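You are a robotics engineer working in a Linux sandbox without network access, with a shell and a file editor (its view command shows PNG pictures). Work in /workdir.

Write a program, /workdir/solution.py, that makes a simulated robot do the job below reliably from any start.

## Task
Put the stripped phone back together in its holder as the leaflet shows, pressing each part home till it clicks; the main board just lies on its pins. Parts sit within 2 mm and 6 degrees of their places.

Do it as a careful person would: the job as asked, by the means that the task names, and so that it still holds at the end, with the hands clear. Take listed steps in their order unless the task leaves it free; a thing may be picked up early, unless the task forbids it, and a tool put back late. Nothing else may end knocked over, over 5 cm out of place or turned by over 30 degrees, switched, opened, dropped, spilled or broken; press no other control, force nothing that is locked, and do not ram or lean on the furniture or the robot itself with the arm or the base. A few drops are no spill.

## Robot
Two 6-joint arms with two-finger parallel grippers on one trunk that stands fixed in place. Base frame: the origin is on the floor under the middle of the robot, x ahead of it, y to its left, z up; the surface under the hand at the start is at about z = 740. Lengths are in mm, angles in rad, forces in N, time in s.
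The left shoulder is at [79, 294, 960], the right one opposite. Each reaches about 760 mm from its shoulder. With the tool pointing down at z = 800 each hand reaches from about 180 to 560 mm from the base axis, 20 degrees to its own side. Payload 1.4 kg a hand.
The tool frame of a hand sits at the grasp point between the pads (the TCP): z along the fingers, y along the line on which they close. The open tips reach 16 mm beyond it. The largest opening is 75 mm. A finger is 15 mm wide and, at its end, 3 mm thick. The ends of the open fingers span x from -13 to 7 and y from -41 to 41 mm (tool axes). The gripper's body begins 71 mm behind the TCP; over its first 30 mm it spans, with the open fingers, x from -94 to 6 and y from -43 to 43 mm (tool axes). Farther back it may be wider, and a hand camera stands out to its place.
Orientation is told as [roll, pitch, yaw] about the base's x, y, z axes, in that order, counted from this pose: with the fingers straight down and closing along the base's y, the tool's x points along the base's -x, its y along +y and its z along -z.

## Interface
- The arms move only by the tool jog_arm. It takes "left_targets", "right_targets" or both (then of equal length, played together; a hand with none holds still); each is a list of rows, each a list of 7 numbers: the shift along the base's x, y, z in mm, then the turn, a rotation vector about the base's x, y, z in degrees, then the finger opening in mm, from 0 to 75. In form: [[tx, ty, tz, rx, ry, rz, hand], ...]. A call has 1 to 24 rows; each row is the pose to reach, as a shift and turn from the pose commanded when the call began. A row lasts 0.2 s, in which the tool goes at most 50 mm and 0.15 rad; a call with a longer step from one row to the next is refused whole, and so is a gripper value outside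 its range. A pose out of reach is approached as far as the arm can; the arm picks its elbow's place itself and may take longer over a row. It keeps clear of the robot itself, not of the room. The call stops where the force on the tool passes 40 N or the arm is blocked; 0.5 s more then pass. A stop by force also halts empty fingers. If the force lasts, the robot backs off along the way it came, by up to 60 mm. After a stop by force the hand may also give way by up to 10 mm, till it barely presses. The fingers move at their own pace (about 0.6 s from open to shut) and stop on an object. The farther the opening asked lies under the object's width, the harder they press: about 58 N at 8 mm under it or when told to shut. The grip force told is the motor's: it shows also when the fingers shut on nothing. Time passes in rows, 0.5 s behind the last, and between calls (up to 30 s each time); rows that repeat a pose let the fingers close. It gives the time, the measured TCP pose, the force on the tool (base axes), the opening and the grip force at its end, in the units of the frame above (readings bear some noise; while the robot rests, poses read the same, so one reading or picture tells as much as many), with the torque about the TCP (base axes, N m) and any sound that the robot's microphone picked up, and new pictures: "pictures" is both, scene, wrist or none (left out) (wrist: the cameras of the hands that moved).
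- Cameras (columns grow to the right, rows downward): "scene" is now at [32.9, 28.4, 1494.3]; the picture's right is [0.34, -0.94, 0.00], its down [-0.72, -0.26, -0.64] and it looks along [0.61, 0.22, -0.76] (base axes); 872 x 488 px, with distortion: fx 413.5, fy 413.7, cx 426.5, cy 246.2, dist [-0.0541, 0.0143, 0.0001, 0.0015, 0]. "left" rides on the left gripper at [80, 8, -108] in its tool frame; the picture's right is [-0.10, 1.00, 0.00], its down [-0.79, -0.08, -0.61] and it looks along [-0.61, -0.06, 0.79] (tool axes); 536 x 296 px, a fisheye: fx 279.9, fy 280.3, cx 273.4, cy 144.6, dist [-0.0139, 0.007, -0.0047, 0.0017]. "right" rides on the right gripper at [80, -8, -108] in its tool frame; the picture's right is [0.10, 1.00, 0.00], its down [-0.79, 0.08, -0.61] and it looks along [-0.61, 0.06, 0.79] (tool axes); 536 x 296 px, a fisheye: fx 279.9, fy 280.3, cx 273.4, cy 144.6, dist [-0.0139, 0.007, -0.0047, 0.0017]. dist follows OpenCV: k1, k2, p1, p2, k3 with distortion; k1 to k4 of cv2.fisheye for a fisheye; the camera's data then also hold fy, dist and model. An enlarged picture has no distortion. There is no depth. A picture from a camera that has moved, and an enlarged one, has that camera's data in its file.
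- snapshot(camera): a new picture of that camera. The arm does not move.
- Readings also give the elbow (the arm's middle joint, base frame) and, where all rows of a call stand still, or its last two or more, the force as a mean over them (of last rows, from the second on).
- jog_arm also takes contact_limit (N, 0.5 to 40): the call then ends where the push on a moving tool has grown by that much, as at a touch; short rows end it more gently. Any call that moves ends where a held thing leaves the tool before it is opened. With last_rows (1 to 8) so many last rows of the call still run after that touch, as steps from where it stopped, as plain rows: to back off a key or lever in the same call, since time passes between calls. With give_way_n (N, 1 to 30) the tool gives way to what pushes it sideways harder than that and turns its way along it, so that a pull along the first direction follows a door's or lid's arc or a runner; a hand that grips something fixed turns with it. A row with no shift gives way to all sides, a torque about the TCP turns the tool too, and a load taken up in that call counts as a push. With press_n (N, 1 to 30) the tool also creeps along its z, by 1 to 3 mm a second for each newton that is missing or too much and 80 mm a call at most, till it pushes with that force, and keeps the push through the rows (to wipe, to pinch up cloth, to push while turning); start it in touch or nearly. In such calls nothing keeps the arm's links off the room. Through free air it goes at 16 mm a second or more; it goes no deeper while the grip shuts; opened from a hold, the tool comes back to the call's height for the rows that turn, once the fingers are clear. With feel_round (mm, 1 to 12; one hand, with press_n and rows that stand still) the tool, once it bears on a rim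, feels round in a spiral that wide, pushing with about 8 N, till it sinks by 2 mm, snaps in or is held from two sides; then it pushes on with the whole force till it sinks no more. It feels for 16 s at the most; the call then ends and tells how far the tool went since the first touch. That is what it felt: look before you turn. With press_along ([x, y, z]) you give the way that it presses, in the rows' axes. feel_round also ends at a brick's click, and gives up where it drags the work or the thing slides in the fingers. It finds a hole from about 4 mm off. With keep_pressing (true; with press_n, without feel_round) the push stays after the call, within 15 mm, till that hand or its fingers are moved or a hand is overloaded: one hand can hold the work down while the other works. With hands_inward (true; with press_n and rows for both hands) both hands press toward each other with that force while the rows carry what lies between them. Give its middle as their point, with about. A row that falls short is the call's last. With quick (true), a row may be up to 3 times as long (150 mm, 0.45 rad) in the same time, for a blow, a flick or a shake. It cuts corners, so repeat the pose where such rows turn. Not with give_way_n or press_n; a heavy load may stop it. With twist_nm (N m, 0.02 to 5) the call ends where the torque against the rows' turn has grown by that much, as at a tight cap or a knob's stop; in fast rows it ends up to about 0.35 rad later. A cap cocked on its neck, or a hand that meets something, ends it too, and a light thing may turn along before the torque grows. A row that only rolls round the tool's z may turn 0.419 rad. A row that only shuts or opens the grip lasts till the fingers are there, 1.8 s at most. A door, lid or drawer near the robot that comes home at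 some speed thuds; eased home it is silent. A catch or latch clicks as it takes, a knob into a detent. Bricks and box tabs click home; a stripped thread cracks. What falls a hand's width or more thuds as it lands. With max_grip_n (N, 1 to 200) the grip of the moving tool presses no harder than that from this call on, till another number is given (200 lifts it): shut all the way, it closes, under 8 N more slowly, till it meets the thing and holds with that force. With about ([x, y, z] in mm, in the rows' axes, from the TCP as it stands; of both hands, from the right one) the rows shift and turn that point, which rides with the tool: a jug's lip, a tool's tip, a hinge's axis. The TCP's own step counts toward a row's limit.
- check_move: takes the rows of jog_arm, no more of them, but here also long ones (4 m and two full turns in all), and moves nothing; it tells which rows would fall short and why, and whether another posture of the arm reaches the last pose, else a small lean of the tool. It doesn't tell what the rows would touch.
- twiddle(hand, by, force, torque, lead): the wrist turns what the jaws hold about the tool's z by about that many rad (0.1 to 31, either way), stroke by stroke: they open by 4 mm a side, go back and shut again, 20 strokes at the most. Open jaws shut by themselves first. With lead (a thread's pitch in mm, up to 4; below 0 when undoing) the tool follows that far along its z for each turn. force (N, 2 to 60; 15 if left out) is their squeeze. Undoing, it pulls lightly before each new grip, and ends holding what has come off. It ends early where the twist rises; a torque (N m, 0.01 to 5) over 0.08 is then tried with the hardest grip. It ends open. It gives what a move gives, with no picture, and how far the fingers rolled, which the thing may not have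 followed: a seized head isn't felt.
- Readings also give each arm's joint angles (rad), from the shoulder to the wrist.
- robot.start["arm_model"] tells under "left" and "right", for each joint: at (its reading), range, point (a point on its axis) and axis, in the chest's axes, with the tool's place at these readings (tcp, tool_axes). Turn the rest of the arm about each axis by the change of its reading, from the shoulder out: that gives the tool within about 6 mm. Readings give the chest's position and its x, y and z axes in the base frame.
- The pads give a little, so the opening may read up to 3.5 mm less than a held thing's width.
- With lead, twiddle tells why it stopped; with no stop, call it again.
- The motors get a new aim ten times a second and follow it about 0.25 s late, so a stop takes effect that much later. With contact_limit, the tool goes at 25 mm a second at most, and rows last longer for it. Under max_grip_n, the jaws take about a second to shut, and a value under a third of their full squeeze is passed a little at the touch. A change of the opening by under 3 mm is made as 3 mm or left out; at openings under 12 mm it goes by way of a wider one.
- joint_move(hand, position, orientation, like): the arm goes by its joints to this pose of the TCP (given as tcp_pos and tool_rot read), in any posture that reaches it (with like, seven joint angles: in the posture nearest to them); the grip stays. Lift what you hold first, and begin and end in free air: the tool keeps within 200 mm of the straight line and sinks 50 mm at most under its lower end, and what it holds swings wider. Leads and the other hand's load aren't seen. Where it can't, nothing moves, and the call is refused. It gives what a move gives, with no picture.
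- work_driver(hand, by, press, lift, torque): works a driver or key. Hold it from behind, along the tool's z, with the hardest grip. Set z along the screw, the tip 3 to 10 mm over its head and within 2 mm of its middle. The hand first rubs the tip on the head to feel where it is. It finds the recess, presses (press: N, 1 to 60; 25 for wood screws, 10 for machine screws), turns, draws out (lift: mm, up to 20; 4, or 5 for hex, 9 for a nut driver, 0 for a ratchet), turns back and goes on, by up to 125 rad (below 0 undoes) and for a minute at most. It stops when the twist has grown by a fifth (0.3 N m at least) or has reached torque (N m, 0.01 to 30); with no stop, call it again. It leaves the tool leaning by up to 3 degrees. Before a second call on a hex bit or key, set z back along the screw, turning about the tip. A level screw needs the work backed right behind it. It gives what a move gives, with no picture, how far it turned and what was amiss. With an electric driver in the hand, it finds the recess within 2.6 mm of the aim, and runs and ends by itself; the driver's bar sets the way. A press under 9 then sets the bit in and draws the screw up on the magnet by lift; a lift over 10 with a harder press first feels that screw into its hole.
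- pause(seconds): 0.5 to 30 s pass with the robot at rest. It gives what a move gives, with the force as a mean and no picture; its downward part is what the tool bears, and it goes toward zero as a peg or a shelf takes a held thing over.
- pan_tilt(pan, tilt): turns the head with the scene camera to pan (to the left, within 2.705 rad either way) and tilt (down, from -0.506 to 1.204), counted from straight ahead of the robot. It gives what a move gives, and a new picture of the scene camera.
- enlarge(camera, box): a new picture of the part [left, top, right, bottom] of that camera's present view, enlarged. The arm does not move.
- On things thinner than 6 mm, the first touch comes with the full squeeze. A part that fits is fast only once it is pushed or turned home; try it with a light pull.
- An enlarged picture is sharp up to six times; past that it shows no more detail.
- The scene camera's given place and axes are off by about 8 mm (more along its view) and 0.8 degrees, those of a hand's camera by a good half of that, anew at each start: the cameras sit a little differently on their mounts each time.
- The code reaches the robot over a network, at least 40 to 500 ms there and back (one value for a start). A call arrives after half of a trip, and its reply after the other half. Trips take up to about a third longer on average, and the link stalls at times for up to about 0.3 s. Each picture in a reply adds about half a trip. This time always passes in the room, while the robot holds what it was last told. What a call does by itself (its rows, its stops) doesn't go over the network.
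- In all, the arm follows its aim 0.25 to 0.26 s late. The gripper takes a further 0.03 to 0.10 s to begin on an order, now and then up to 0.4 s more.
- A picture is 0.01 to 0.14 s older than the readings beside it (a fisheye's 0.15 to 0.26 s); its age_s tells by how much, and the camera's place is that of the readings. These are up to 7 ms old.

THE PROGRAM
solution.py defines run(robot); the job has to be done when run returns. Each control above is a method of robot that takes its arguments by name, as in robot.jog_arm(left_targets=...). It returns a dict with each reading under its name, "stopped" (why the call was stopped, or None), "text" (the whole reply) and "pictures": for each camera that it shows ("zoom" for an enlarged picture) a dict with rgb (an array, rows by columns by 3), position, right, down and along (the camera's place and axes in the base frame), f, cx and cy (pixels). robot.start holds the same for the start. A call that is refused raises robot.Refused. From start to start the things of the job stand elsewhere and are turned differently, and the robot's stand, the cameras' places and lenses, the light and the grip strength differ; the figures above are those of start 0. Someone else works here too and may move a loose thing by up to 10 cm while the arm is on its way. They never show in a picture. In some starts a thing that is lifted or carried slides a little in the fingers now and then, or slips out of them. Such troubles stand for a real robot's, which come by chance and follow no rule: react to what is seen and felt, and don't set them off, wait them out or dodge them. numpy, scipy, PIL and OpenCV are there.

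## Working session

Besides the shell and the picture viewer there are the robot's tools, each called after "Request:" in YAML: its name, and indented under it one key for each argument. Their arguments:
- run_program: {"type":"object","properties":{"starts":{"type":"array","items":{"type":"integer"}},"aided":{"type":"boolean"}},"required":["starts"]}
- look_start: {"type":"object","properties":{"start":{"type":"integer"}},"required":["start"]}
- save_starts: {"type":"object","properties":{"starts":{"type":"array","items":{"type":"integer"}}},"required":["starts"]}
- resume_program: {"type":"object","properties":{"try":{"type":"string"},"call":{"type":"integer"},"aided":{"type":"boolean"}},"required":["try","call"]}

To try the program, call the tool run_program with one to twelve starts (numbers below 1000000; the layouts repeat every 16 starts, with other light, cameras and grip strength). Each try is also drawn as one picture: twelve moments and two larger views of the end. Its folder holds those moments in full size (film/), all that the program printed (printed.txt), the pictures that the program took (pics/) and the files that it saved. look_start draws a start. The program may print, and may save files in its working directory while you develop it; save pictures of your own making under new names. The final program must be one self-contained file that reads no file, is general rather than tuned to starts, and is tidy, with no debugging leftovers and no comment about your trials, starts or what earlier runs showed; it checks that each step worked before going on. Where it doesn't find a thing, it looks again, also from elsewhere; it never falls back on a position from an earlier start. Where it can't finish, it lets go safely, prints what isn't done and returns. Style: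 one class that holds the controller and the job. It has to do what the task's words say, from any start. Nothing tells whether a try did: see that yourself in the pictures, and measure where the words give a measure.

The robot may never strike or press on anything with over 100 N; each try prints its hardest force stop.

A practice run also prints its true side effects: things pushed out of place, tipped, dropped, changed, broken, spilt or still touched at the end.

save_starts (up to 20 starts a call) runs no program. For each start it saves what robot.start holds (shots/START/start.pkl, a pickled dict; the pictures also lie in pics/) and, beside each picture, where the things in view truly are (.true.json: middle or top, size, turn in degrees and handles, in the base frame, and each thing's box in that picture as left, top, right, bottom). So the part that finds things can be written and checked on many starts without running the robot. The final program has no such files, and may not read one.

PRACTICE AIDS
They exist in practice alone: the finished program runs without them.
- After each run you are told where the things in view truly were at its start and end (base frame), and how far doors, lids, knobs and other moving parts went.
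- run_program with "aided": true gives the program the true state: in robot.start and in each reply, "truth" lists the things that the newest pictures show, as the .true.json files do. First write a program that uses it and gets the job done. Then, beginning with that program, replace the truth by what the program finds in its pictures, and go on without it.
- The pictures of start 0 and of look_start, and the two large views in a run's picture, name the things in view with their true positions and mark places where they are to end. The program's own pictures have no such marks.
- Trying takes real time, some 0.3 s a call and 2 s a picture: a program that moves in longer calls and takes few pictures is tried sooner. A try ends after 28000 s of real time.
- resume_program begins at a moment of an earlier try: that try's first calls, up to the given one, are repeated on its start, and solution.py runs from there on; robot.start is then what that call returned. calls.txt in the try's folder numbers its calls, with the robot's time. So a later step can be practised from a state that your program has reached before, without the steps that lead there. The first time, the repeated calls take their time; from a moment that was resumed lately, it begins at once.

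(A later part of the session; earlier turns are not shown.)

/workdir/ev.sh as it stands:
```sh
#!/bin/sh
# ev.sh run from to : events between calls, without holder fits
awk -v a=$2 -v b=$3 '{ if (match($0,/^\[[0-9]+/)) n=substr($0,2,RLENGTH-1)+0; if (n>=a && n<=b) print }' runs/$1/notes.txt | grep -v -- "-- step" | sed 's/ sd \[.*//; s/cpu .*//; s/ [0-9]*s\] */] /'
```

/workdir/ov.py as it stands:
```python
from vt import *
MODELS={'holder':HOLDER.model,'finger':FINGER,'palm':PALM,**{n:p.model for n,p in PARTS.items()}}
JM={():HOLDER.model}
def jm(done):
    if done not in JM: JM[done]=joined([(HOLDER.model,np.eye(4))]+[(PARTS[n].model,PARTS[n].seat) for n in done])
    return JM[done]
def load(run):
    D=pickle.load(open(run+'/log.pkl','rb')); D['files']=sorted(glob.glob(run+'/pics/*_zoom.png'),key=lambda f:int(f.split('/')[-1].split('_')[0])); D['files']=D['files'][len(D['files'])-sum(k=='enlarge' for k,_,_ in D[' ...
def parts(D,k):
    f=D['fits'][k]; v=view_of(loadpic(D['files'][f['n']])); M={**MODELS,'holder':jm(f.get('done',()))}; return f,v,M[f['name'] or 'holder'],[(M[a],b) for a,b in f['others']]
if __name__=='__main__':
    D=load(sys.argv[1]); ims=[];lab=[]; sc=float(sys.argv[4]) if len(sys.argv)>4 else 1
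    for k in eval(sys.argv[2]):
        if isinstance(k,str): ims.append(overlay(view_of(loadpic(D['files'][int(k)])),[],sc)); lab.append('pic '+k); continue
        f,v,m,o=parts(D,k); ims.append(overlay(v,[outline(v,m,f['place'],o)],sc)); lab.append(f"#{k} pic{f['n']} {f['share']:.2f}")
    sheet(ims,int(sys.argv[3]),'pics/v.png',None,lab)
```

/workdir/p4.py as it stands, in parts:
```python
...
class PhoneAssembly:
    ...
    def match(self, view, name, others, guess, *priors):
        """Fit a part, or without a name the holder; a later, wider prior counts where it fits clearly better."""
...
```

```bash
cd /workdir && ./ev.sh 027_start58 252 450 | grep -v "fit#.* H " | cut -c1-200
```

```text
[252] PLAN main board left 0 34 1.39 from [-180.3 -66.5 -22.5 0.0 -0.0 7.5] to [0.0 28.0 2.4 0.0 0.0 0.0] 
[256] fit#53 main board 0.99 170 [-0.7 -0.3 -0.4 -0.5 0.3 2.4]
[259] lined 3 [2.7 3.9 10.4 1.5 -1.3 -1.8]
[263] lined 4 [-0.5 -0.7 -0.6 1.6 1.1 -0.2]
[265] gripped [(47.3, 10.0), (47.1, 20.5)] [-0.3 -0.9 -0.7 1.6 1.1 -0.2]
[268] fit#55 main board 0.94 85 [-0.0 0.1 0.1 -0.6 -0.1 0.2]
[268] seen [-2.6 5.0 20.4 -1.1 -0.3 0.4] (true [563.0, -22.0, 802.0] -90.00 0 [799.0, 804.0])
[271] lined 3 [2.5 2.1 9.4 -1.0 -0.1 0.1]
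[272] fit#57 main board 0.94 85 [-0.0 0.1 0.1 -0.5 -0.1 0.1]
[272] seen [3.4 1.3 13.3 -0.8 -0.1 -0.1] (true [560.0, -28.0, 794.0] -90.00 0 [792.0, 796.0])
[277] lined 5 [0.8 1.2 4.3 -0.5 0.6 0.4]
[278] down [-0.4 -0.9 1.3 -1.1 1.2 0.1] [-9.9, 7.7, 6.6]
[280] fit#59 main board 0.73 83 [0.1 0.1 0.2 0.5 -0.3 -0.2]
[280] seen [-0.3 0.3 3.3 -0.1 1.2 -0.3] (true [559.0, -24.0, 784.0] -90.00 1 [782.0, 787.0])
[287] fit#61 main board 0.84 82 [-0.1 -0.1 2.2 -0.6 2.6 2.4]
[287] INSPECTED [-0.6 0.4 3.2 -0.6 2.6 2.1] (1.25 4.43) (true [558.0, -24.0, 785.0] -88.00 2 [782.0, 788.0])
[292] lined 4 [1.7 0.6 5.4 1.8 -0.8 2.5]
[293] down [1.0 -1.6 -1.8 1.3 -0.4 2.5] [-4.6, 3.5, 6.6]
[298] fit#63 main board 0.48 83 [1.7 0.1 1.6 -1.0 5.5 0.2]
With the main board: it is not to be seen in its seat.
[298] PLAN main board right 0 22 2.01 from [-0.6 28.4 5.6 -0.6 2.6 2.1] to [0.0 28.0 2.4 0.0 0.0 0.0] 
[303] fit#64 main board 0.48 118 [1.3 -8.9 0.1 0.9 2.4 -0.8]
[303] fit#65 main board 0.44 98 [-1.0 -0.3 1.3 -4.4 5.7 8.7]
[303] fit#66 main board 0.44 120 [1.2 -3.0 2.8 -0.4 2.3 4.3]
[303] fit#67 main board 0.16 111 [2.7 2.1 2.4 5.0 3.8 -2.9]
[303] fit#68 main board 0.45 100 [0.1 1.8 1.0 -8.5 -2.4 -1.1]
[303] fit#69 main board 0.84 68 [0.2 -1.8 -2.2 12.0 0.5 -1.2]
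[303] fit#70 main board 0.25 80 [-0.0 -1.3 0.7 2.3 -6.8 -2.2]
[303] fit#71 main board 0.00 0 [0.0 -0.0 0.0 0.0 -0.0 -0.0]
[303] fit#72 main board 0.32 81 [-5.5 -1.0 5.3 4.0 10.9 3.5]
[303] fit#73 main board 0.43 100 [-0.1 1.8 1.5 0.7 -0.5 -0.6]
[303] fit#74 main board 0.32 109 [8.9 0.3 4.4 4.0 9.3 -0.9]
[303] fit#75 main board 0.74 68 [0.0 -0.2 0.1 -0.1 0.0 -0.3]
[307] lined 4 [-7.0 -4.6 25.2 15.1 7.6 2.0]
[322] STOPPED stopped in row 2 (right hand): the force on the tool passed its limit at 40 N (the readings are from after the stop); the commanded pose is now the measured one [60.3, 73.8]
[322] lined 15 [5.9 -7.0 -16.6 9.2 5.2 0.4]
With the main board: the right arm was stopped.
[325] PLAN main board right 0 42 1.58 from [1.9 33.4 6.4 -20.9 5.6 2.6] to [0.0 28.0 2.4 0.0 0.0 0.0] 
[329] fit#76 main board 0.81 134 [-1.6 2.1 2.0 1.2 -0.3 0.4]
[334] lined 5 [-2.1 -0.4 8.9 -0.2 0.1 0.1]
[340] lined 6 [-1.4 -1.3 0.8 -0.5 -1.1 -1.0]
[344] gripped [(53.8, 0.1), (53.8, 0.0)] [-1.1 -1.3 22.2 1.5 -0.6 -0.8]
With the main board: the fingers did not take it squarely.
[344] PLAN main board right 0 42 1.58 from [0.7 35.0 7.2 -19.7 5.3 2.9] to [0.0 28.0 2.4 0.0 0.0 0.0] 
[347] fit#77 main board 0.58 126 [1.1 -2.4 -3.0 0.5 -5.3 3.0]
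[349] fit#78 main board 0.59 74 [0.9 -2.2 -3.7 -1.5 -4.9 4.0]
[349] fit#79 main board 0.58 77 [0.6 0.1 -2.8 -20.7 2.9 -1.4]
[349] fit#80 main board 0.13 119 [-2.6 -1.0 -2.9 5.6 3.4 -3.7]
[349] fit#81 main board 0.48 124 [0.2 -0.4 -1.1 -6.4 -1.6 -1.8]
[349] fit#82 main board 0.44 109 [0.1 -1.8 -0.3 -11.2 2.4 -5.1]
[349] fit#83 main board 0.78 79 [-1.0 -4.8 -2.6 15.4 -0.1 -1.6]
[349] fit#84 main board 0.28 53 [2.0 7.6 -2.2 0.3 -11.8 2.5]
[349] fit#85 main board 0.54 70 [-0.7 -0.2 0.2 -0.1 28.5 -0.0]
[349] fit#86 main board 0.71 35 [2.3 -0.1 -2.8 -0.3 15.7 0.1]
[349] fit#87 main board 0.49 68 [-0.1 0.1 -0.0 -0.0 0.0 -0.4]
[349] fit#88 main board 0.33 36 [-0.4 -1.2 -0.7 -0.1 -4.6 2.6]
With the main board: it is not where it was.
[354] FOUND main board [0.7 35.4 2.0 0.0 0.0 7.5] (true [562.0, -26.0, 784.0] -82.00 21 [777.0, 791.0])
[354] PLAN main board right 0 26 4.61 from [0.7 35.4 2.0 0.0 0.0 7.5] to [0.0 28.0 2.4 0.0 0.0 0.0] 
[357] fit#90 main board 0.42 81 [0.6 -3.4 3.8 -14.9 1.6 -1.0]
[357] fit#91 main board 0.32 103 [0.7 -5.8 5.1 -5.8 0.2 -1.8]
[357] fit#92 main board 0.42 104 [0.2 -0.5 0.2 -3.8 -5.3 -3.3]
[357] fit#93 main board 0.14 97 [1.9 3.0 1.9 4.9 -1.5 -1.3]
[357] fit#94 main board 0.28 114 [-0.1 4.4 -0.1 -2.0 1.7 1.5]
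[357] fit#95 main board 0.60 68 [0.0 0.6 -2.0 14.7 -0.2 0.4]
[357] fit#96 main board 0.64 72 [1.0 -0.8 -0.5 -6.3 -27.9 -0.1]
[357] fit#97 main board 0.33 64 [-2.7 -2.3 -0.7 -11.0 17.9 3.3]
[357] fit#98 main board 0.62 56 [-0.7 4.3 1.4 0.3 12.2 1.0]
[357] fit#99 main board 0.63 68 [0.1 0.3 -0.8 6.7 -0.8 1.6]
[357] fit#100 main board 0.75 32 [5.0 0.5 3.9 -0.4 -10.8 1.0]
With the main board: it is not where it was.
[362] FOUND main board [0.7 35.4 2.0 0.0 0.0 7.5] (true [562.0, -26.0, 784.0] -82.00 21 [777.0, 791.0])
[362] PLAN main board left 0 38 4.93 from [0.7 35.4 2.0 0.0 0.0 7.5] to [0.0 28.0 2.4 0.0 0.0 0.0] 
[366] fit#102 main board 0.40 84 [-0.7 -3.8 3.9 -17.3 3.5 3.7]
[366] fit#103 main board 0.51 86 [1.4 3.5 -1.9 6.3 0.9 -2.0]
[366] fit#104 main board 0.34 82 [1.3 -7.8 4.3 -10.0 -0.9 2.0]
[366] fit#105 main board 0.19 111 [2.9 4.6 3.2 1.5 -1.4 1.0]
[366] fit#106 main board 0.53 40 [-0.2 0.2 -6.8 -10.4 0.8 0.4]
[366] fit#107 main board 0.67 52 [1.1 0.9 2.3 -33.9 0.5 -5.4]
[366] fit#108 main board 0.00 0 [0.0 0.0 0.0 0.0 0.0 -0.0]
[366] fit#109 main board 0.35 95 [3.1 -4.2 0.5 7.5 25.6 -1.4]
[366] fit#110 main board 0.16 69 [2.1 3.8 -4.7 -2.2 16.1 -1.6]
[366] fit#111 main board 0.47 89 [0.1 2.2 1.6 -1.6 -1.1 1.3]
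[366] fit#112 main board 0.00 0 [0.0 0.0 0.0 0.0 0.0 -0.0]
With the main board: it is not where it was.
[372] FOUND main board [1.6 32.3 6.0 0.0 0.0 7.5] (true [562.0, -26.0, 784.0] -82.00 21 [777.0, 791.0])
[372] PLAN main board right 0 22 1.13 from [1.6 32.3 6.0 0.0 0.0 7.5] to [0.0 28.0 2.4 0.0 0.0 0.0] 
[375] fit#114 main board 0.58 86 [-0.9 0.1 0.5 -14.9 0.1 -1.7]
[375] fit#115 main board 0.62 88 [0.8 -1.5 0.4 -14.8 0.0 -1.9]
[375] fit#116 main board 0.13 112 [1.4 0.6 1.7 12.5 0.8 -2.3]
[375] fit#117 main board 0.17 36 [-1.9 4.6 -3.4 2.1 -5.2 -1.3]
[375] fit#118 main board 0.48 113 [0.6 0.6 2.8 -11.0 -5.2 -4.3]
[375] fit#119 main board 0.81 75 [-0.4 1.2 -1.0 22.1 1.2 3.3]
[375] fit#120 main board 0.51 85 [0.6 1.4 -0.8 -1.1 -26.1 4.7]
[375] fit#121 main board 0.58 86 [-0.6 -0.3 0.3 -0.1 28.5 -0.1]
[375] fit#122 main board 0.57 49 [-2.9 -1.9 2.1 2.6 15.6 4.4]
[375] fit#123 main board 0.54 70 [0.5 -3.5 -1.8 1.0 -2.5 2.7]
[375] fit#124 main board 0.56 32 [-4.3 -5.7 0.0 -1.5 -11.3 2.7]
[375] fit#125 main board 0.67 75 [-0.0 0.1 -0.1 0.3 0.0 -0.0]
[381] STOPPED stopped in row 4 (right hand): the force on the tool passed its limit at 40 N (the readings are from after the stop); the commanded pose is now the measured one [53.8, 74.4]
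[381] lined 6 [1.7 -12.0 -6.5 11.9 5.8 0.9]
With the main board: the right arm was stopped.
[384] PLAN main board right 0 42 2.69 from [0.4 32.0 5.1 -21.1 1.1 8.1] to [0.0 28.0 2.4 0.0 0.0 0.0] 
[388] fit#126 main board 0.69 113 [0.5 0.5 0.6 -0.3 0.4 0.3]
[390] fit#127 main board 0.66 71 [0.4 0.7 0.3 -0.1 0.6 0.9]
[390] fit#128 main board 0.56 82 [-0.7 -2.5 1.0 -15.7 0.4 6.5]
[390] fit#129 main board 0.60 62 [-0.2 7.9 -5.8 3.2 1.0 -2.2]
[390] fit#130 main board 0.18 116 [-1.0 3.1 0.6 6.3 3.2 2.9]
[390] fit#131 main board 0.00 0 [-0.0 0.0 0.0 0.0 0.0 -0.0]
[390] fit#132 main board 0.69 51 [-0.4 -2.0 3.0 -35.3 0.1 -5.2]
[390] fit#133 main board 0.36 53 [2.9 8.4 -3.9 0.3 2.8 -7.8]
[390] fit#134 main board 0.00 0 [0.0 0.0 -0.0 -0.0 0.0 -0.0]
[390] fit#135 main board 0.00 0 [-0.0 0.0 0.0 0.0 0.0 0.0]
[390] fit#136 main board 0.61 66 [0.5 0.8 0.2 -2.8 7.0 -8.3]
[390] fit#137 main board 0.00 0 [0.0 0.0 -0.0 0.0 0.0 0.0]
With the main board: it is not where it was.
[395] FOUND main board [9.6 45.7 6.0 0.0 0.0 -67.5] (true [562.0, -26.0, 784.0] -82.00 21 [777.0, 791.0])
[395] PLAN main board left 0 42 1.58 from [9.6 45.7 6.0 0.0 0.0 -67.5] to [0.0 28.0 2.4 0.0 0.0 0.0] 
[399] fit#139 main board 0.39 23 [1.5 5.3 -6.7 -13.5 -13.7 -1.3]
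[399] fit#140 main board 0.86 73 [-5.9 1.0 -1.8 21.1 -2.4 0.3]
[399] fit#141 main board 0.84 63 [8.0 1.2 -2.2 21.0 -2.4 0.3]
[399] fit#142 main board 0.33 66 [0.3 0.7 -4.3 4.1 10.7 0.2]
[399] fit#143 main board 0.85 74 [-0.1 -0.8 0.2 -28.6 0.0 -0.0]
[399] fit#144 main board 0.57 30 [1.4 1.0 -1.9 5.3 2.7 -1.1]
[399] fit#145 main board 0.43 60 [-0.7 -1.9 -4.2 1.0 -16.4 -6.0]
[399] fit#146 main board 0.19 78 [4.7 0.1 -2.1 -7.2 20.1 -4.2]
[399] fit#147 main board 0.35 55 [-3.4 4.4 0.4 15.9 -0.8 -3.1]
[399] fit#148 main board 0.83 86 [-0.7 -0.2 0.3 -0.1 0.1 0.1]
[399] fit#149 main board 0.21 86 [0.7 -4.2 0.7 -16.4 -5.4 2.7]
[399] fit#150 main board 0.85 74 [-0.2 -0.1 -0.1 -0.0 0.0 -0.0]
[399] PLAN main board right 180 42 1.34 from [2.9 30.7 4.0 -1.6 -31.7 -169.4] to [80.0 20.0 -30.5 0.0 0.0 -80.0] 
[404] fit#151 main board 0.72 120 [1.6 -1.2 1.1 0.7 -0.3 0.4]
[406] fit#152 main board 0.67 69 [1.8 -2.1 1.5 0.7 -0.0 0.7]
[406] fit#153 main board 0.62 87 [0.3 -4.2 1.9 -15.1 0.2 -1.8]
[406] fit#154 main board 0.27 48 [-4.7 3.8 -2.8 3.7 -3.7 -3.0]
[406] fit#155 main board 0.38 45 [-0.7 12.2 -7.7 8.4 1.6 0.8]
[406] fit#156 main board 0.50 60 [0.1 -1.2 -1.4 -18.5 0.0 1.0]
[406] fit#157 main board 0.40 109 [0.1 2.0 1.1 5.8 -3.6 -1.0]
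[406] fit#158 main board 0.35 85 [-1.2 5.5 3.7 -8.8 -17.1 -4.9]
[406] fit#159 main board 0.55 83 [-0.2 -2.3 1.1 -8.4 26.1 2.7]
[406] fit#160 main board 0.70 30 [-2.8 -5.9 0.7 -0.9 -7.5 3.2]
[406] fit#161 main board 0.81 70 [-0.0 -0.9 0.2 0.0 0.2 0.4]
[406] fit#162 main board 0.62 53 [-7.7 3.9 4.5 1.3 7.9 2.8]
[406] fit#163 main board 0.76 70 [0.0 0.2 -0.1 0.1 -0.1 -0.2]
[406] PLAN main board right 0 42 1.76 from [0.8 32.5 5.1 -21.7 1.4 8.5] to [0.0 28.0 2.4 0.0 0.0 0.0] 
[409] fit#164 main board 0.84 122 [-0.4 0.8 0.4 0.0 -0.0 -0.2]
[412] lined 3 [-1.7 -1.5 13.2 1.3 0.7 0.4]
[418] lined 6 [0.3 0.6 0.2 0.3 0.4 0.1]
[420] gripped [(49.1, 6.8), (47.1, 21.9)] [0.3 0.1 0.7 0.5 0.3 0.1]
[423] fit#166 main board 0.84 70 [0.1 -0.4 0.2 0.0 -0.5 0.5]
[423] seen [1.9 0.4 5.4 -0.6 -0.3 1.0] (true [559.0, -26.0, 787.0] -87.00 0 [785.0, 789.0])
[426] lined 3 [-0.0 1.0 4.6 -0.5 0.6 0.8]
[427] fit#168 main board WIDE 0.80 70 [-0.0 -0.0 0.2 0.1 -0.0 2.7]
[427] seen [-0.6 1.2 8.7 -0.4 1.1 3.0] (true [560.0, -24.0, 790.0] -87.00 1 [787.0, 792.0])
[431] lined 4 [-0.6 1.6 4.2 0.8 0.6 0.5]
[432] down [0.7 2.3 1.8 1.0 -0.0 0.3] [-4.2, -3.4, 6.9]
[434] fit#170 main board 0.74 69 [0.3 -0.1 0.3 0.9 -0.1 0.3]
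[437] fit#171 main board 0.87 104 [0.1 0.0 0.3 -0.1 -0.3 1.5]
[437] seen [-2.3 5.1 13.8 1.9 0.4 -1.0] (true [564.0, -23.0, 794.0] -90.00 2 [792.0, 797.0])
[438] fit#173 main board 0.84 68 [0.2 -0.1 0.3 0.2 -0.5 0.7]
[438] seen [-1.8 4.9 12.9 2.1 0.1 -1.7] (true [564.0, -23.0, 794.0] -90.00 2 [792.0, 797.0])
[441] lined 3 [-0.9 1.3 4.6 1.0 -0.4 -0.7]
[442] down [0.7 -0.7 -0.8 0.4 -1.1 -0.9] [-7.9, -4.6, 8.4]
[444] fit#175 main board 0.90 69 [0.2 0.0 0.4 0.2 -0.1 0.6]
[444] seen [0.0 0.1 2.4 0.6 -0.7 -1.0] (true [558.0, -24.0, 784.0] -89.00 1 [781.0, 786.0])
[448] fit#177 main board 0.78 73 [-0.1 0.1 -1.1 0.1 0.5 0.7]
[448] INSPECTED [-0.1 0.2 -0.1 0.1 0.5 -0.3] (0.29 0.37) (true [558.0, -24.0, 781.0] -89.00 0 [779.0, 783.0])
[448] PLAN shield right 0 30 0.71 from [-104.4 6.0 -22.5 0.0 -0.0 30.0] to [0.0 28.0 4.0 0.0 0.0 0.0] 
```

```bash
cd /workdir && ./ev.sh 027_start63 290 520 | grep -v "fit#.* H " | cut -c1-200; ./ev.sh 027_start63 553 566 | cut -c1-220
```

```text
[290] fit#61 main board 0.82 96 [-1.1 -0.8 -1.2 -1.0 0.4 -0.3]
[290] INSPECTED [-0.2 0.5 -0.2 -1.0 0.4 -0.5] (0.73 0.61) (true [558.0, -25.0, 781.0] -90.00 0 [779.0, 783.0])
[290] PLAN shield left 0 34 0.80 from [-104.4 6.0 -22.5 0.0 -0.0 30.0] to [0.0 28.0 4.0 0.0 0.0 0.0] 
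[293] fit#62 shield 0.93 149 [-2.9 -0.3 -0.1 0.3 0.2 1.8]
[296] lined 3 [3.0 1.2 10.2 0.4 -0.3 -1.5]
[300] lined 4 [-0.3 -0.6 -0.5 0.9 -0.7 -0.8]
[302] gripped [(29.6, 6.9), (29.2, 20.4)] [-0.6 -0.5 -0.6 0.9 -0.7 -0.8]
[305] fit#64 shield WIDE 0.43 90 [-0.7 -4.1 -4.4 5.7 10.2 -0.2]
[308] fit#65 shield WIDE 0.96 113 [-0.4 1.2 1.8 0.8 12.3 0.7]
With the shield: it is not clear how it sits in the fingers.
[311] fit#67 shield WIDE 0.57 76 [-0.7 -1.7 2.4 -3.2 11.0 -1.1]
[314] fit#68 shield WIDE 0.83 111 [-0.5 0.2 2.2 0.3 10.8 -2.1]
[314] seen [-0.6 8.1 34.8 2.0 9.1 -1.0] (true [565.0, -25.0, 818.0] -88.00 10 [813.0, 823.0])
[319] lined 5 [1.9 0.6 5.3 -2.1 2.7 0.7]
[320] fit#70 shield 0.77 78 [0.4 -0.5 0.1 -0.5 0.5 0.4]
[320] seen [3.6 -0.4 7.4 -2.7 3.2 1.0] (true [557.0, -28.0, 791.0] -87.00 5 [787.0, 794.0])
[325] lined 5 [0.9 1.4 5.7 -2.7 3.3 0.6]
[326] down [-0.4 0.8 2.2 -3.0 3.7 0.5] [-6.9, 4.9, 7.7]
[328] fit#72 shield 0.79 73 [-0.1 -0.0 -0.0 0.1 0.3 0.2]
[328] seen [-0.9 1.7 4.8 -2.2 3.5 0.3] (true [559.0, -24.0, 788.0] -88.00 5 [785.0, 792.0])
[330] fit#74 shield 0.73 78 [0.2 -0.3 0.7 3.0 0.3 0.6]
[330] seen [1.0 3.8 15.1 1.5 2.9 0.6] (true [562.0, -26.0, 798.0] -88.00 4 [795.0, 801.0])
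[336] lined 6 [1.1 1.5 7.2 0.3 2.1 0.7]
[337] down [-0.0 0.8 2.7 -0.0 2.6 0.6] [-4.7, 2.9, 9.3]
[339] fit#76 shield 0.75 73 [0.1 -0.0 0.3 1.3 -0.8 0.3]
[339] seen [-0.1 1.8 5.3 -1.6 1.5 0.4] (true [559.0, -25.0, 788.0] -88.00 5 [785.0, 792.0])
[342] fit#78 shield 0.58 77 [0.1 0.2 0.8 5.1 0.7 0.2]
[342] seen [1.4 4.2 15.6 3.1 2.5 0.2] (true [562.0, -27.0, 798.0] -88.00 4 [795.0, 801.0])
[351] lined 9 [1.3 2.2 6.4 1.1 0.5 -0.5]
[352] down [2.0 1.4 5.0 1.0 0.8 -0.7] [-7.1, 4.1, 8.7]
[354] fit#80 shield 0.90 69 [0.2 -0.6 0.3 0.2 -0.1 0.4]
[354] seen [2.1 1.0 7.8 -3.8 0.0 -0.5] (true [559.0, -27.0, 791.0] -89.00 5 [788.0, 794.0])
[356] fit#83 shield 0.49 79 [0.2 -0.3 0.4 2.4 0.8 0.1]
[356] seen [2.6 1.4 17.1 -0.7 0.4 -0.8] (true [560.0, -28.0, 799.0] -89.00 4 [796.0, 802.0])
[360] lined 4 [0.4 1.1 5.0 -1.0 0.5 0.7]
[361] down [0.8 0.5 4.0 -1.1 0.9 0.6] [-5.6, 3.7, 8.9]
[363] fit#85 shield WIDE 0.69 68 [0.6 -0.4 -0.9 -6.5 -0.6 0.0]
[367] fit#86 shield WIDE 0.75 113 [-0.2 -2.1 1.4 3.2 0.8 0.5]
[367] seen [3.8 5.1 24.6 1.2 -0.1 0.7] (true [565.0, -29.0, 806.0] -88.00 3 [803.0, 808.0])
With the shield: it does not find its guides.
[371] lined 3 [2.6 1.0 3.8 1.1 0.2 0.5]
[372] down [2.7 -0.1 1.4 0.9 0.4 0.5] [-10.1, 4.4, 8.8]
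[375] PLAN shield left 0 34 2.14 from [-96.8 40.7 -30.5 0.0 0.0 -1.2] to [0.0 28.0 4.0 0.0 0.0 0.0] 
[378] fit#87 shield 0.72 67 [-2.6 4.8 -0.7 -10.8 -0.0 1.6]
[378] fit#88 shield 0.71 75 [-0.1 0.3 -0.9 0.2 0.3 1.9]
[378] fit#89 shield 0.57 53 [0.6 -0.2 -1.5 -1.2 -13.0 3.6]
[378] fit#90 shield 0.45 47 [-6.8 -0.1 -2.8 1.8 -0.3 -0.9]
[378] fit#91 shield 0.42 76 [-0.8 0.2 3.6 -0.1 5.5 4.1]
[378] fit#92 shield 0.80 49 [0.7 2.6 0.1 -14.4 0.1 -1.1]
[378] fit#93 shield 0.72 68 [2.0 0.5 0.3 0.0 -28.6 0.1]
[378] fit#94 shield 0.70 67 [-2.0 0.7 0.3 0.1 28.6 -0.1]
[378] fit#95 shield 0.49 53 [-2.6 0.3 -0.7 -0.7 2.3 -1.7]
[378] fit#96 shield 0.72 67 [-0.0 -0.5 -0.2 -0.1 -0.0 0.2]
[378] fit#97 shield 0.56 59 [10.7 -0.2 2.5 0.0 -3.4 0.0]
[378] fit#98 shield 0.72 67 [0.0 -0.0 0.0 0.0 -0.0 -0.0]
[387] lined 9 [3.6 1.2 20.0 5.3 -1.6 -0.9]
[395] lined 8 [0.5 -1.3 4.9 4.9 -1.3 -0.6]
[414] lined 19 [-1.7 0.9 1.9 3.8 -3.7 -0.6]
[418] gripped [(35.9, 0.0), (35.9, 0.0)] [4.4 -0.7 16.5 4.6 -4.6 -1.2]
With the shield: the fingers did not take it squarely.
[418] PLAN shield left 0 34 4.95 from [-99.3 46.0 -31.5 -10.8 0.1 0.6] to [0.0 28.0 4.0 0.0 0.0 0.0] 
[421] fit#99 shield 0.37 146 [2.6 -1.6 -2.0 -3.5 0.1 -0.6]
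[422] fit#100 shield 0.38 72 [1.7 -5.6 0.4 -3.0 -0.9 3.1]
[422] fit#101 shield 0.73 83 [-1.3 -0.8 -0.0 0.0 0.1 -3.3]
[422] fit#102 shield 0.33 81 [6.9 -0.5 6.5 0.8 -0.2 3.2]
[422] fit#103 shield 0.50 82 [1.6 2.3 -4.1 3.1 -4.7 5.9]
[422] fit#104 shield 0.61 92 [0.3 4.6 -1.9 15.5 1.3 -0.4]
[422] fit#105 shield 0.62 81 [-0.0 1.3 1.8 16.6 -0.2 -0.4]
[422] fit#106 shield 0.58 78 [8.2 10.3 -4.7 -5.9 -29.8 -3.3]
[422] fit#107 shield 0.33 82 [-2.2 3.7 -1.1 1.3 22.2 0.1]
[422] fit#108 shield 0.55 60 [2.6 0.6 -2.7 -0.5 17.1 -1.0]
[422] fit#109 shield 0.73 83 [0.0 -0.0 -0.0 0.0 0.0 0.1]
[422] fit#110 shield 0.50 60 [-2.3 -0.5 -2.5 0.7 -17.1 -1.6]
[422] fit#111 shield 0.73 83 [-0.0 -0.0 0.0 0.0 -0.0 -0.0]
[422] PLAN shield left 0 34 2.14 from [-93.1 28.4 -30.5 0.0 0.0 4.7] to [0.0 28.0 4.0 0.0 0.0 0.0] 
[425] fit#112 shield 0.67 152 [-0.9 -0.7 -0.5 0.4 0.1 0.1]
[426] fit#113 shield 0.71 75 [-0.9 -0.3 -0.8 0.6 0.1 0.2]
[426] fit#114 shield 0.59 54 [-4.1 -1.4 2.5 -2.6 -12.0 -0.1]
[426] fit#115 shield 0.59 49 [-3.2 -10.4 2.9 1.0 2.2 -7.6]
[426] fit#116 shield 0.46 52 [-11.1 1.2 6.3 -2.0 0.4 2.4]
[426] fit#117 shield 0.54 80 [-0.4 -1.1 1.3 -3.7 5.6 2.1]
[426] fit#118 shield 0.27 63 [-0.7 2.0 -1.9 8.2 4.7 3.6]
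[426] fit#119 shield 0.71 75 [2.0 0.1 0.4 -0.0 -28.6 0.1]
[426] fit#120 shield 0.67 75 [-2.0 0.3 0.3 0.1 28.4 -0.1]
[426] fit#121 shield 0.40 50 [4.5 1.0 -2.4 0.2 10.5 -0.1]
[426] fit#122 shield 0.71 75 [0.0 0.0 0.0 0.0 0.0 0.1]
[426] fit#123 shield 0.39 49 [-1.9 -2.3 -1.1 0.4 -10.7 -1.8]
With the shield: it is not where it was.
[432] FOUND shield [-92.3 26.0 -22.0 0.0 0.0 7.5] (true [562.0, 68.0, 748.0] -85.00 0 [746.0, 750.0])
[432] PLAN shield left 0 34 0.80 from [-92.3 26.0 -22.0 0.0 0.0 7.5] to [0.0 28.0 4.0 0.0 0.0 0.0] 
[435] fit#125 shield 0.69 72 [0.1 5.6 -9.2 0.3 0.0 -2.7]
[435] fit#126 shield 0.49 75 [-0.2 5.9 -3.2 -2.2 0.1 -2.6]
[435] fit#127 shield 0.37 30 [-1.2 1.3 0.7 7.1 -7.7 -1.5]
[435] fit#128 shield 0.28 76 [6.7 -0.2 4.5 6.2 5.4 -4.4]
[435] fit#129 shield 0.56 72 [-0.5 -0.7 2.5 3.2 9.6 3.5]
[435] fit#130 shield 0.33 63 [0.2 1.2 -1.3 14.4 2.3 -1.3]
[435] fit#131 shield 0.38 72 [0.8 -1.4 2.2 2.2 -11.8 0.3]
[435] fit#132 shield 0.59 61 [-2.0 2.9 0.4 -10.8 28.4 2.5]
[435] fit#133 shield 0.41 44 [-1.2 0.4 2.4 -0.0 19.8 -0.3]
[435] fit#134 shield 0.71 72 [0.0 -0.3 -0.2 -0.0 0.0 0.0]
[435] fit#135 shield 0.43 44 [0.7 -0.1 2.2 0.0 -19.7 -0.3]
[435] fit#136 shield 0.71 72 [0.0 -0.0 -0.0 -0.0 0.0 -0.0]
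[435] PLAN shield left 0 34 2.14 from [-93.0 32.0 -30.5 0.0 0.0 4.7] to [0.0 28.0 4.0 0.0 0.0 0.0] 
[438] fit#137 shield 0.66 144 [-1.7 -0.1 -0.4 0.3 0.1 0.5]
[439] fit#138 shield 0.69 68 [-1.6 0.9 -0.9 0.6 0.2 0.4]
[439] fit#139 shield 0.69 68 [-0.4 2.1 -0.9 0.5 0.2 0.4]
[439] fit#140 shield 0.80 30 [3.1 -0.4 -1.1 -10.8 -3.1 1.7]
[439] fit#141 shield 0.45 87 [6.7 0.1 2.0 -1.6 2.7 -2.2]
[439] fit#142 shield 0.46 71 [-0.3 -0.8 0.7 -3.9 4.0 1.7]
[439] fit#143 shield 0.47 58 [1.5 8.3 -1.8 14.7 -1.8 -5.7]
[439] fit#144 shield 0.64 69 [-1.0 -4.3 3.7 8.6 -25.3 5.0]
[439] fit#145 shield 0.59 71 [0.9 -1.9 0.0 -1.5 26.5 -4.2]
[439] fit#146 shield 0.46 48 [5.5 1.0 -2.8 -2.3 10.0 -4.9]
[439] fit#147 shield 0.69 68 [-0.0 -0.1 -0.0 -0.0 -0.0 0.1]
[439] fit#148 shield 0.38 47 [-3.3 -0.9 -1.8 0.6 -10.2 -0.7]
[439] fit#149 shield 0.69 68 [-0.0 0.1 -0.0 0.0 0.0 0.0]
[441] lined 2 [1.7 0.4 5.9 1.3 0.8 0.1]
[443] lined 2 [1.9 2.0 6.5 1.7 0.8 0.2]
[446] STOPPED stopped in row 2 (left hand): the force on the tool passed its limit at 40 N (the readings are from after the stop); the commanded pose is now the measured one [35.9, 4.1]
[446] lined 3 [-2.4 1.2 -1.1 0.4 0.2 0.2]
With the shield: the left arm was stopped.
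[449] PLAN shield left 0 34 2.14 from [-94.7 32.8 -30.5 0.0 0.0 5.2] to [0.0 28.0 4.0 0.0 0.0 0.0] 
[452] fit#150 shield 0.68 151 [0.7 -1.1 -0.9 0.4 0.2 -0.1]
[453] fit#151 shield 0.66 67 [0.7 2.1 -1.2 -10.4 0.1 -0.0]
[453] fit#152 shield 0.66 67 [-0.5 4.3 -1.1 -10.4 0.1 -0.1]
[453] fit#153 shield 0.43 100 [2.1 -0.6 6.3 -2.1 6.6 -2.3]
[453] fit#154 shield 0.38 92 [-8.7 -1.2 3.7 1.7 -3.6 4.1]
[453] fit#155 shield 0.49 77 [-0.7 -1.0 3.1 -13.1 5.4 2.8]
[453] fit#156 shield 0.67 46 [0.5 4.4 0.4 -11.7 0.5 -1.5]
[453] fit#157 shield 0.57 63 [2.4 5.6 -1.5 0.8 -28.3 1.1]
[453] fit#158 shield 0.64 67 [-1.9 0.2 0.4 -0.0 28.6 -0.2]
[453] fit#159 shield 0.38 45 [1.0 0.8 -0.2 0.1 8.4 -0.4]
[453] fit#160 shield 0.64 67 [-0.0 -0.1 -0.0 -0.0 -0.0 0.1]
[453] fit#161 shield 0.42 45 [1.4 -0.7 0.7 -0.4 -8.7 0.3]
[453] fit#162 shield 0.64 67 [0.0 0.1 -0.0 0.0 0.0 -0.0]
[455] lined 2 [5.3 2.6 26.1 9.6 -3.5 -1.1]
[458] lined 3 [1.4 -0.3 4.8 7.9 -2.1 -1.1]
[480] lined 22 [0.3 1.2 2.2 6.6 -3.4 -2.3]
[482] gripped [(30.0, 4.4), (29.2, 19.8)] [0.5 1.1 2.2 6.6 -3.3 -2.4]
[485] fit#164 shield 0.60 80 [0.4 0.3 0.7 0.2 3.7 0.3]
[488] fit#165 shield 0.63 118 [0.2 0.7 0.6 0.5 3.8 0.7]
[488] seen [3.6 -3.1 7.0 -6.2 2.8 -0.1] (true [551.0, -29.0, 790.0] -87.00 6 [787.0, 794.0])
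[493] lined 5 [0.9 1.0 4.7 -4.0 3.2 0.5]
[494] fit#167 shield WIDE 0.91 87 [-0.0 -3.6 -0.0 10.5 0.5 1.6]
[497] fit#168 shield WIDE 0.96 126 [0.0 -4.0 0.1 10.5 0.1 1.4]
[497] seen [1.0 -1.3 11.4 6.7 3.1 1.6] (true [556.0, -26.0, 794.0] -87.00 7 [791.0, 798.0])
[503] lined 6 [0.3 1.0 4.6 3.7 -1.6 0.6]
[504] down [-0.3 1.4 -2.7 3.4 -0.9 0.3] [-4.5, 2.5, 10.7]
[506] fit#170 shield 0.97 58 [-0.2 0.0 0.4 -3.0 0.5 -0.1]
[506] seen [0.1 1.2 0.9 0.6 -0.3 0.1] (true [559.0, -25.0, 784.0] -89.00 0 [782.0, 786.0])
[512] fit#172 shield 0.96 72 [0.1 -0.3 -0.3 0.7 -0.0 -2.3]
[512] INSPECTED [0.1 -0.0 1.5 0.7 -0.0 -2.2] (0.62 1.57) (true [559.0, -25.0, 784.0] -92.00 0 [782.0, 786.0])
[516] lined 3 [0.2 0.1 1.5 -2.4 -5.6 -1.2]
[517] down [1.3 -0.3 -2.4 -2.6 -5.5 -1.2] [-10.8, 6.3, 9.0]
[518] HEARD snap
[518] force [-4.29, 2.19, 21.65] [-1, 153, 66, 63, -13, -8]
[520] PLAN battery right 0 18 0.43 from [185.3 33.4 -22.5 0.0 0.0 -14.9] to [0.0 -13.0 0.0 0.0 0.0 0.0] 
[554] HEARD snap
[555] PLAN back cover left 0 26 0.61 from [-199.5 33.7 -30.5 0.0 -0.0 0.1] to [0.0 0.0 0.0 0.0 0.0 0.0] 
[559] fit#180 back cover 1.00 286 [-3.5 -6.9 -1.0 -0.2 0.2 -0.0]
[559] lined 0 [1.8 6.3 11.8 0.6 -0.6 -0.1]
[560] STOPPED stopped in row 2 (left hand): the force on the tool passed its limit at 40 N (the readings are from after the stop); the commanded pose is now the measured one [75.1, 57.0]
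[560] lined 1 [0.8 -0.2 -3.5 -1.2 -0.0 -0.3]
With the back cover: the left arm was stopped.
[563] PLAN back cover left 0 26 0.61 from [-201.8 30.3 -30.6 -0.0 0.1 -0.4] to [0.0 0.0 0.0 0.0 0.0 0.0] 
```

```bash
cd /workdir && cat tr.py mv.py fv.py jl.py lg.py | head -120; python3 tr.py 027_start63 296 315 shield; python3 jl.py 027_start63 556 562 left
```

```text
# tr.py run a b word: truth of a thing per call
import pickle,sys
D=pickle.load(open('runs/'+sys.argv[1]+'/log.pkl','rb')); c0=min(D['cks']); last=None
for i in range(int(sys.argv[2]),int(sys.argv[3])+1):
    k,kw,r=D['log'][i-1-c0]
    t=[(x['centre'],x['yaw'],x.get('tilt'),x['foot_top_z']) for x in r.get('truth') or [] if any(w in x['name'] for w in sys.argv[4:])]
    if t and t!=last: print(i,k,*t); last=t
# mv.py "[(run,fit),...]" cols size [raw]: crops round the fitted thing
from ov import *
ims=[];lab=[];C={}; N=int(sys.argv[3])
for r,k in eval(sys.argv[1]):
    r='runs/'+r; D=C[r]=C.get(r) or load(r); f,v,m,o=parts(D,k); pl=f['place']
    if 'refit' in sys.argv: R=fit(v,lambda p:outline(v,m,p,o),f['guess'],f['prior']); pl=R.place; f['share']=R.share; print(r,k,twist_of(inv(f['place'])@pl)*[1,1,1,57,57,57])
    u=project(v,apply(pl,m.edges.reshape(-1,3))); c=(u.min(0)+u.max(0))/2; w=np.ptp(u,axis=0).max()*float(next((a[1:] for a in sys.argv if a[0]=='x'),1.6)); sc=N/w
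    a=overlay(v,[] if 'raw' in sys.argv else [outline(v,m,pl,o)],sc); a=cv2.getRectSubPix(a,(N,N),tuple((c+.5)*sc-.5)); ims.append(a); lab.append(f"{r[5:]} #{k} {f['share']:.2f}")
sheet(ims,int(sys.argv[2]),'pics/v.png',None,lab)
# fv.py "[(run,fit),...]" cols scale [raw|refit]: whole pictures with the fit
from ov import *
ims=[];lab=[];C={}; sc=float(sys.argv[3])
for r,k in eval(sys.argv[1]):
    r='runs/'+r; D=C[r]=C.get(r) or load(r); f,v,m,o=parts(D,k); pl=f['place']
    if 'refit' in sys.argv: R=fit(v,lambda p:outline(v,m,p,o),f['guess'],f['prior']); pl=R.place; f['share']=R.share; print(r,k,twist_of(inv(f['place'])@pl)*[1,1,1,57,57,57])
    ims.append(overlay(v,[] if 'raw' in sys.argv else [outline(v,m,pl,o)],sc)); lab.append(f"{r[5:]} #{k} {f['share']:.2f}")
sheet(ims,int(sys.argv[2]),'pics/v.png',None,lab)
# jl.py run a b hand: joint readings and the commanded joints per call
import pickle,sys,numpy as np, solution as S
np.set_printoptions(precision=3,suppress=True,linewidth=220)
D=pickle.load(open('runs/'+sys.argv[1]+'/log.pkl','rb')); a,b=int(sys.argv[2]),int(sys.argv[3]); h=sys.argv[4]
c0=min(D['cks']); M={m[4]:m for m in D['moves']}
for i in range(a,b+1):
    k,kw,r=D['log'][i-1-c0]
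    if k!='jog_arm': continue
    t=kw.get(h+'_targets'); q=np.array(r[h+'_joint angles'])
    print(i,len(t) if t else None,'Q' if kw.get('quick') else ' ',q,r[h+'_contact_force'],*((M[i][1]*1e3).round().astype(int),(M[i][2]*1e3).round().astype(int)) if i in M else '')
    if i in M and 'fr' in sys.argv: print((M[i][3]*1e3).round().astype(int).tolist())
import pickle,sys,numpy as np
np.set_printoptions(precision=1,suppress=True,linewidth=220)
D=pickle.load(open('runs/'+sys.argv[1]+'/log.pkl','rb')); a,b=int(sys.argv[2]),int(sys.argv[3]); h=sys.argv[4]
c0=min(D['cks'])
for i in range(a,b+1):
    k,kw,r=D['log'][i-1-c0]
    if k!='jog_arm': print(i,k,kw); continue
    t=kw.get(h+'_targets')
    print(i,round(r['time'],1),'rows',len(t) if t else None,np.array(t[-1]) if t else '',{x:y for x,y in kw.items() if 'targets' not in x},'pos',np.array(r[h+'_tcp_pos']),'rot',np.degrees(r[h+'_tool_rot']),'F',r[h+'_contact_force'],'open',r[h+'_opening'],r[h+'_gripper_force'],r.get('heard') or '',r.get('stopped') or '', 'real %.1f'%D['real'][i-1-c0])
296 jog_arm ([535.0, 80.0, 756.0], -58.0, 0, [754.0, 758.0])
301 jog_arm ([535.0, 81.0, 759.0], -58.0, 11, [754.0, 764.0])
303 jog_arm ([563.0, -22.0, 802.0], -88.0, 11, [797.0, 807.0])
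304 jog_arm ([563.0, -23.0, 802.0], -88.0, 11, [797.0, 807.0])
306 jog_arm ([562.0, -22.0, 809.0], -88.0, 11, [804.0, 813.0])
309 jog_arm ([566.0, -25.0, 810.0], -88.0, 11, [805.0, 814.0])
310 jog_arm ([565.0, -25.0, 810.0], -88.0, 11, [805.0, 814.0])
311 enlarge ([565.0, -25.0, 809.0], -88.0, 11, [805.0, 814.0])
312 jog_arm ([565.0, -25.0, 818.0], -88.0, 10, [813.0, 823.0])
315 jog_arm ([554.0, -26.0, 791.0], -88.0, 6, [787.0, 795.0])
556 None   [-0.298  0.045  0.     1.801  1.246  1.573 -0.295] [-0.1, -0.8, 0.2]
557 20   [0.271 0.822 0.    1.506 0.33  1.663 0.155] [-2.6, 1.6, -0.9]
558 1   [0.269 0.824 0.    1.504 0.328 1.662 0.155] [0.7, -1.1, -0.2]
560 2 Q [0.271 0.855 0.    1.504 0.332 1.663 0.155] [-0.2, 0.1, 2.9]
561 5   [0.269 0.731 0.    1.503 0.33  1.663 0.155] [0.9, -0.4, 1.1]
```

```bash
cd /workdir && ls runs | sed 's/_start.*//' | sort | uniq -c | tail -12; cat > gs.py <<'EOF'
# gs.py batch... : true tilt of parts right after each grip
import pickle,sys,glob,re,numpy as np
NAMES = {'main board': 'main board', 'shield': 'processor shield', 'camera': 'camera unit', 'earpiece': 'earpiece unit', 'charging port': 'charging port unit',
         'loudspeaker': 'loudspeaker unit', 'motor': 'vibration motor', 'battery': 'slim battery', 'back cover': 'back cover'}
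want=[a for a in sys.argv[1:] if not a[0].isdigit()]
for b in [a for a in sys.argv[1:] if a[0].isdigit()]:
  for r in sorted(glob.glob(f'runs/{b}_start*')):
    try: D=pickle.load(open(r+'/log.pkl','rb'))
    except Exception: continue
    c0=min(D['cks'])
    for l in open(r+'/notes.txt'):
        m=re.match(r'\[(\d+) \d+s\] PLAN (.*) (left|right) (\d+) (-?\d+) ',l)
        if m: name,arm,turn,lean=m.groups()[1:]
        m=re.match(r'\[(\d+) \d+s\]   gripped (.*)',l)
        if m and any(w in name for w in want):
            n=int(m.group(1)); out=[]
            for i in range(n-2,n+3):
                k,kw,rr=D['log'][i-1-c0]
                t=[x for x in rr.get('truth') or [] if x['name']==NAMES[name]]
                out.append(f"{t[0]['tilt']}/{t[0]['centre'][2]:.0f}" if t else '-')
            print(r[5:],n,name,arm,turn,lean,m.group(2),*out)
EOF
python3 gs.py 025 026 027 shield
```

```text
      1 016
      1 017
      1 018
      1 019
      1 020
      1 021
      8 022
      1 023
      8 024
     12 025
      8 026
     12 027Traceback (most recent call last):
  File "/workdir/gs.py", line 11, in <module>
    for l in open(r+'/notes.txt'):
             ~~~~^^^^^^^^^^^^^^^^
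FileNotFoundError: [Errno 2] No such file or directory: 'runs/025_start32/notes.txt'
```

```bash
cd /workdir && python3 mv.py "[('027_start63',88),('027_start63',101),('027_start63',112),('027_start63',137),('027_start63',62),('027_start63',65)]" 3 400 x2.2
```

```text
(no output)
```

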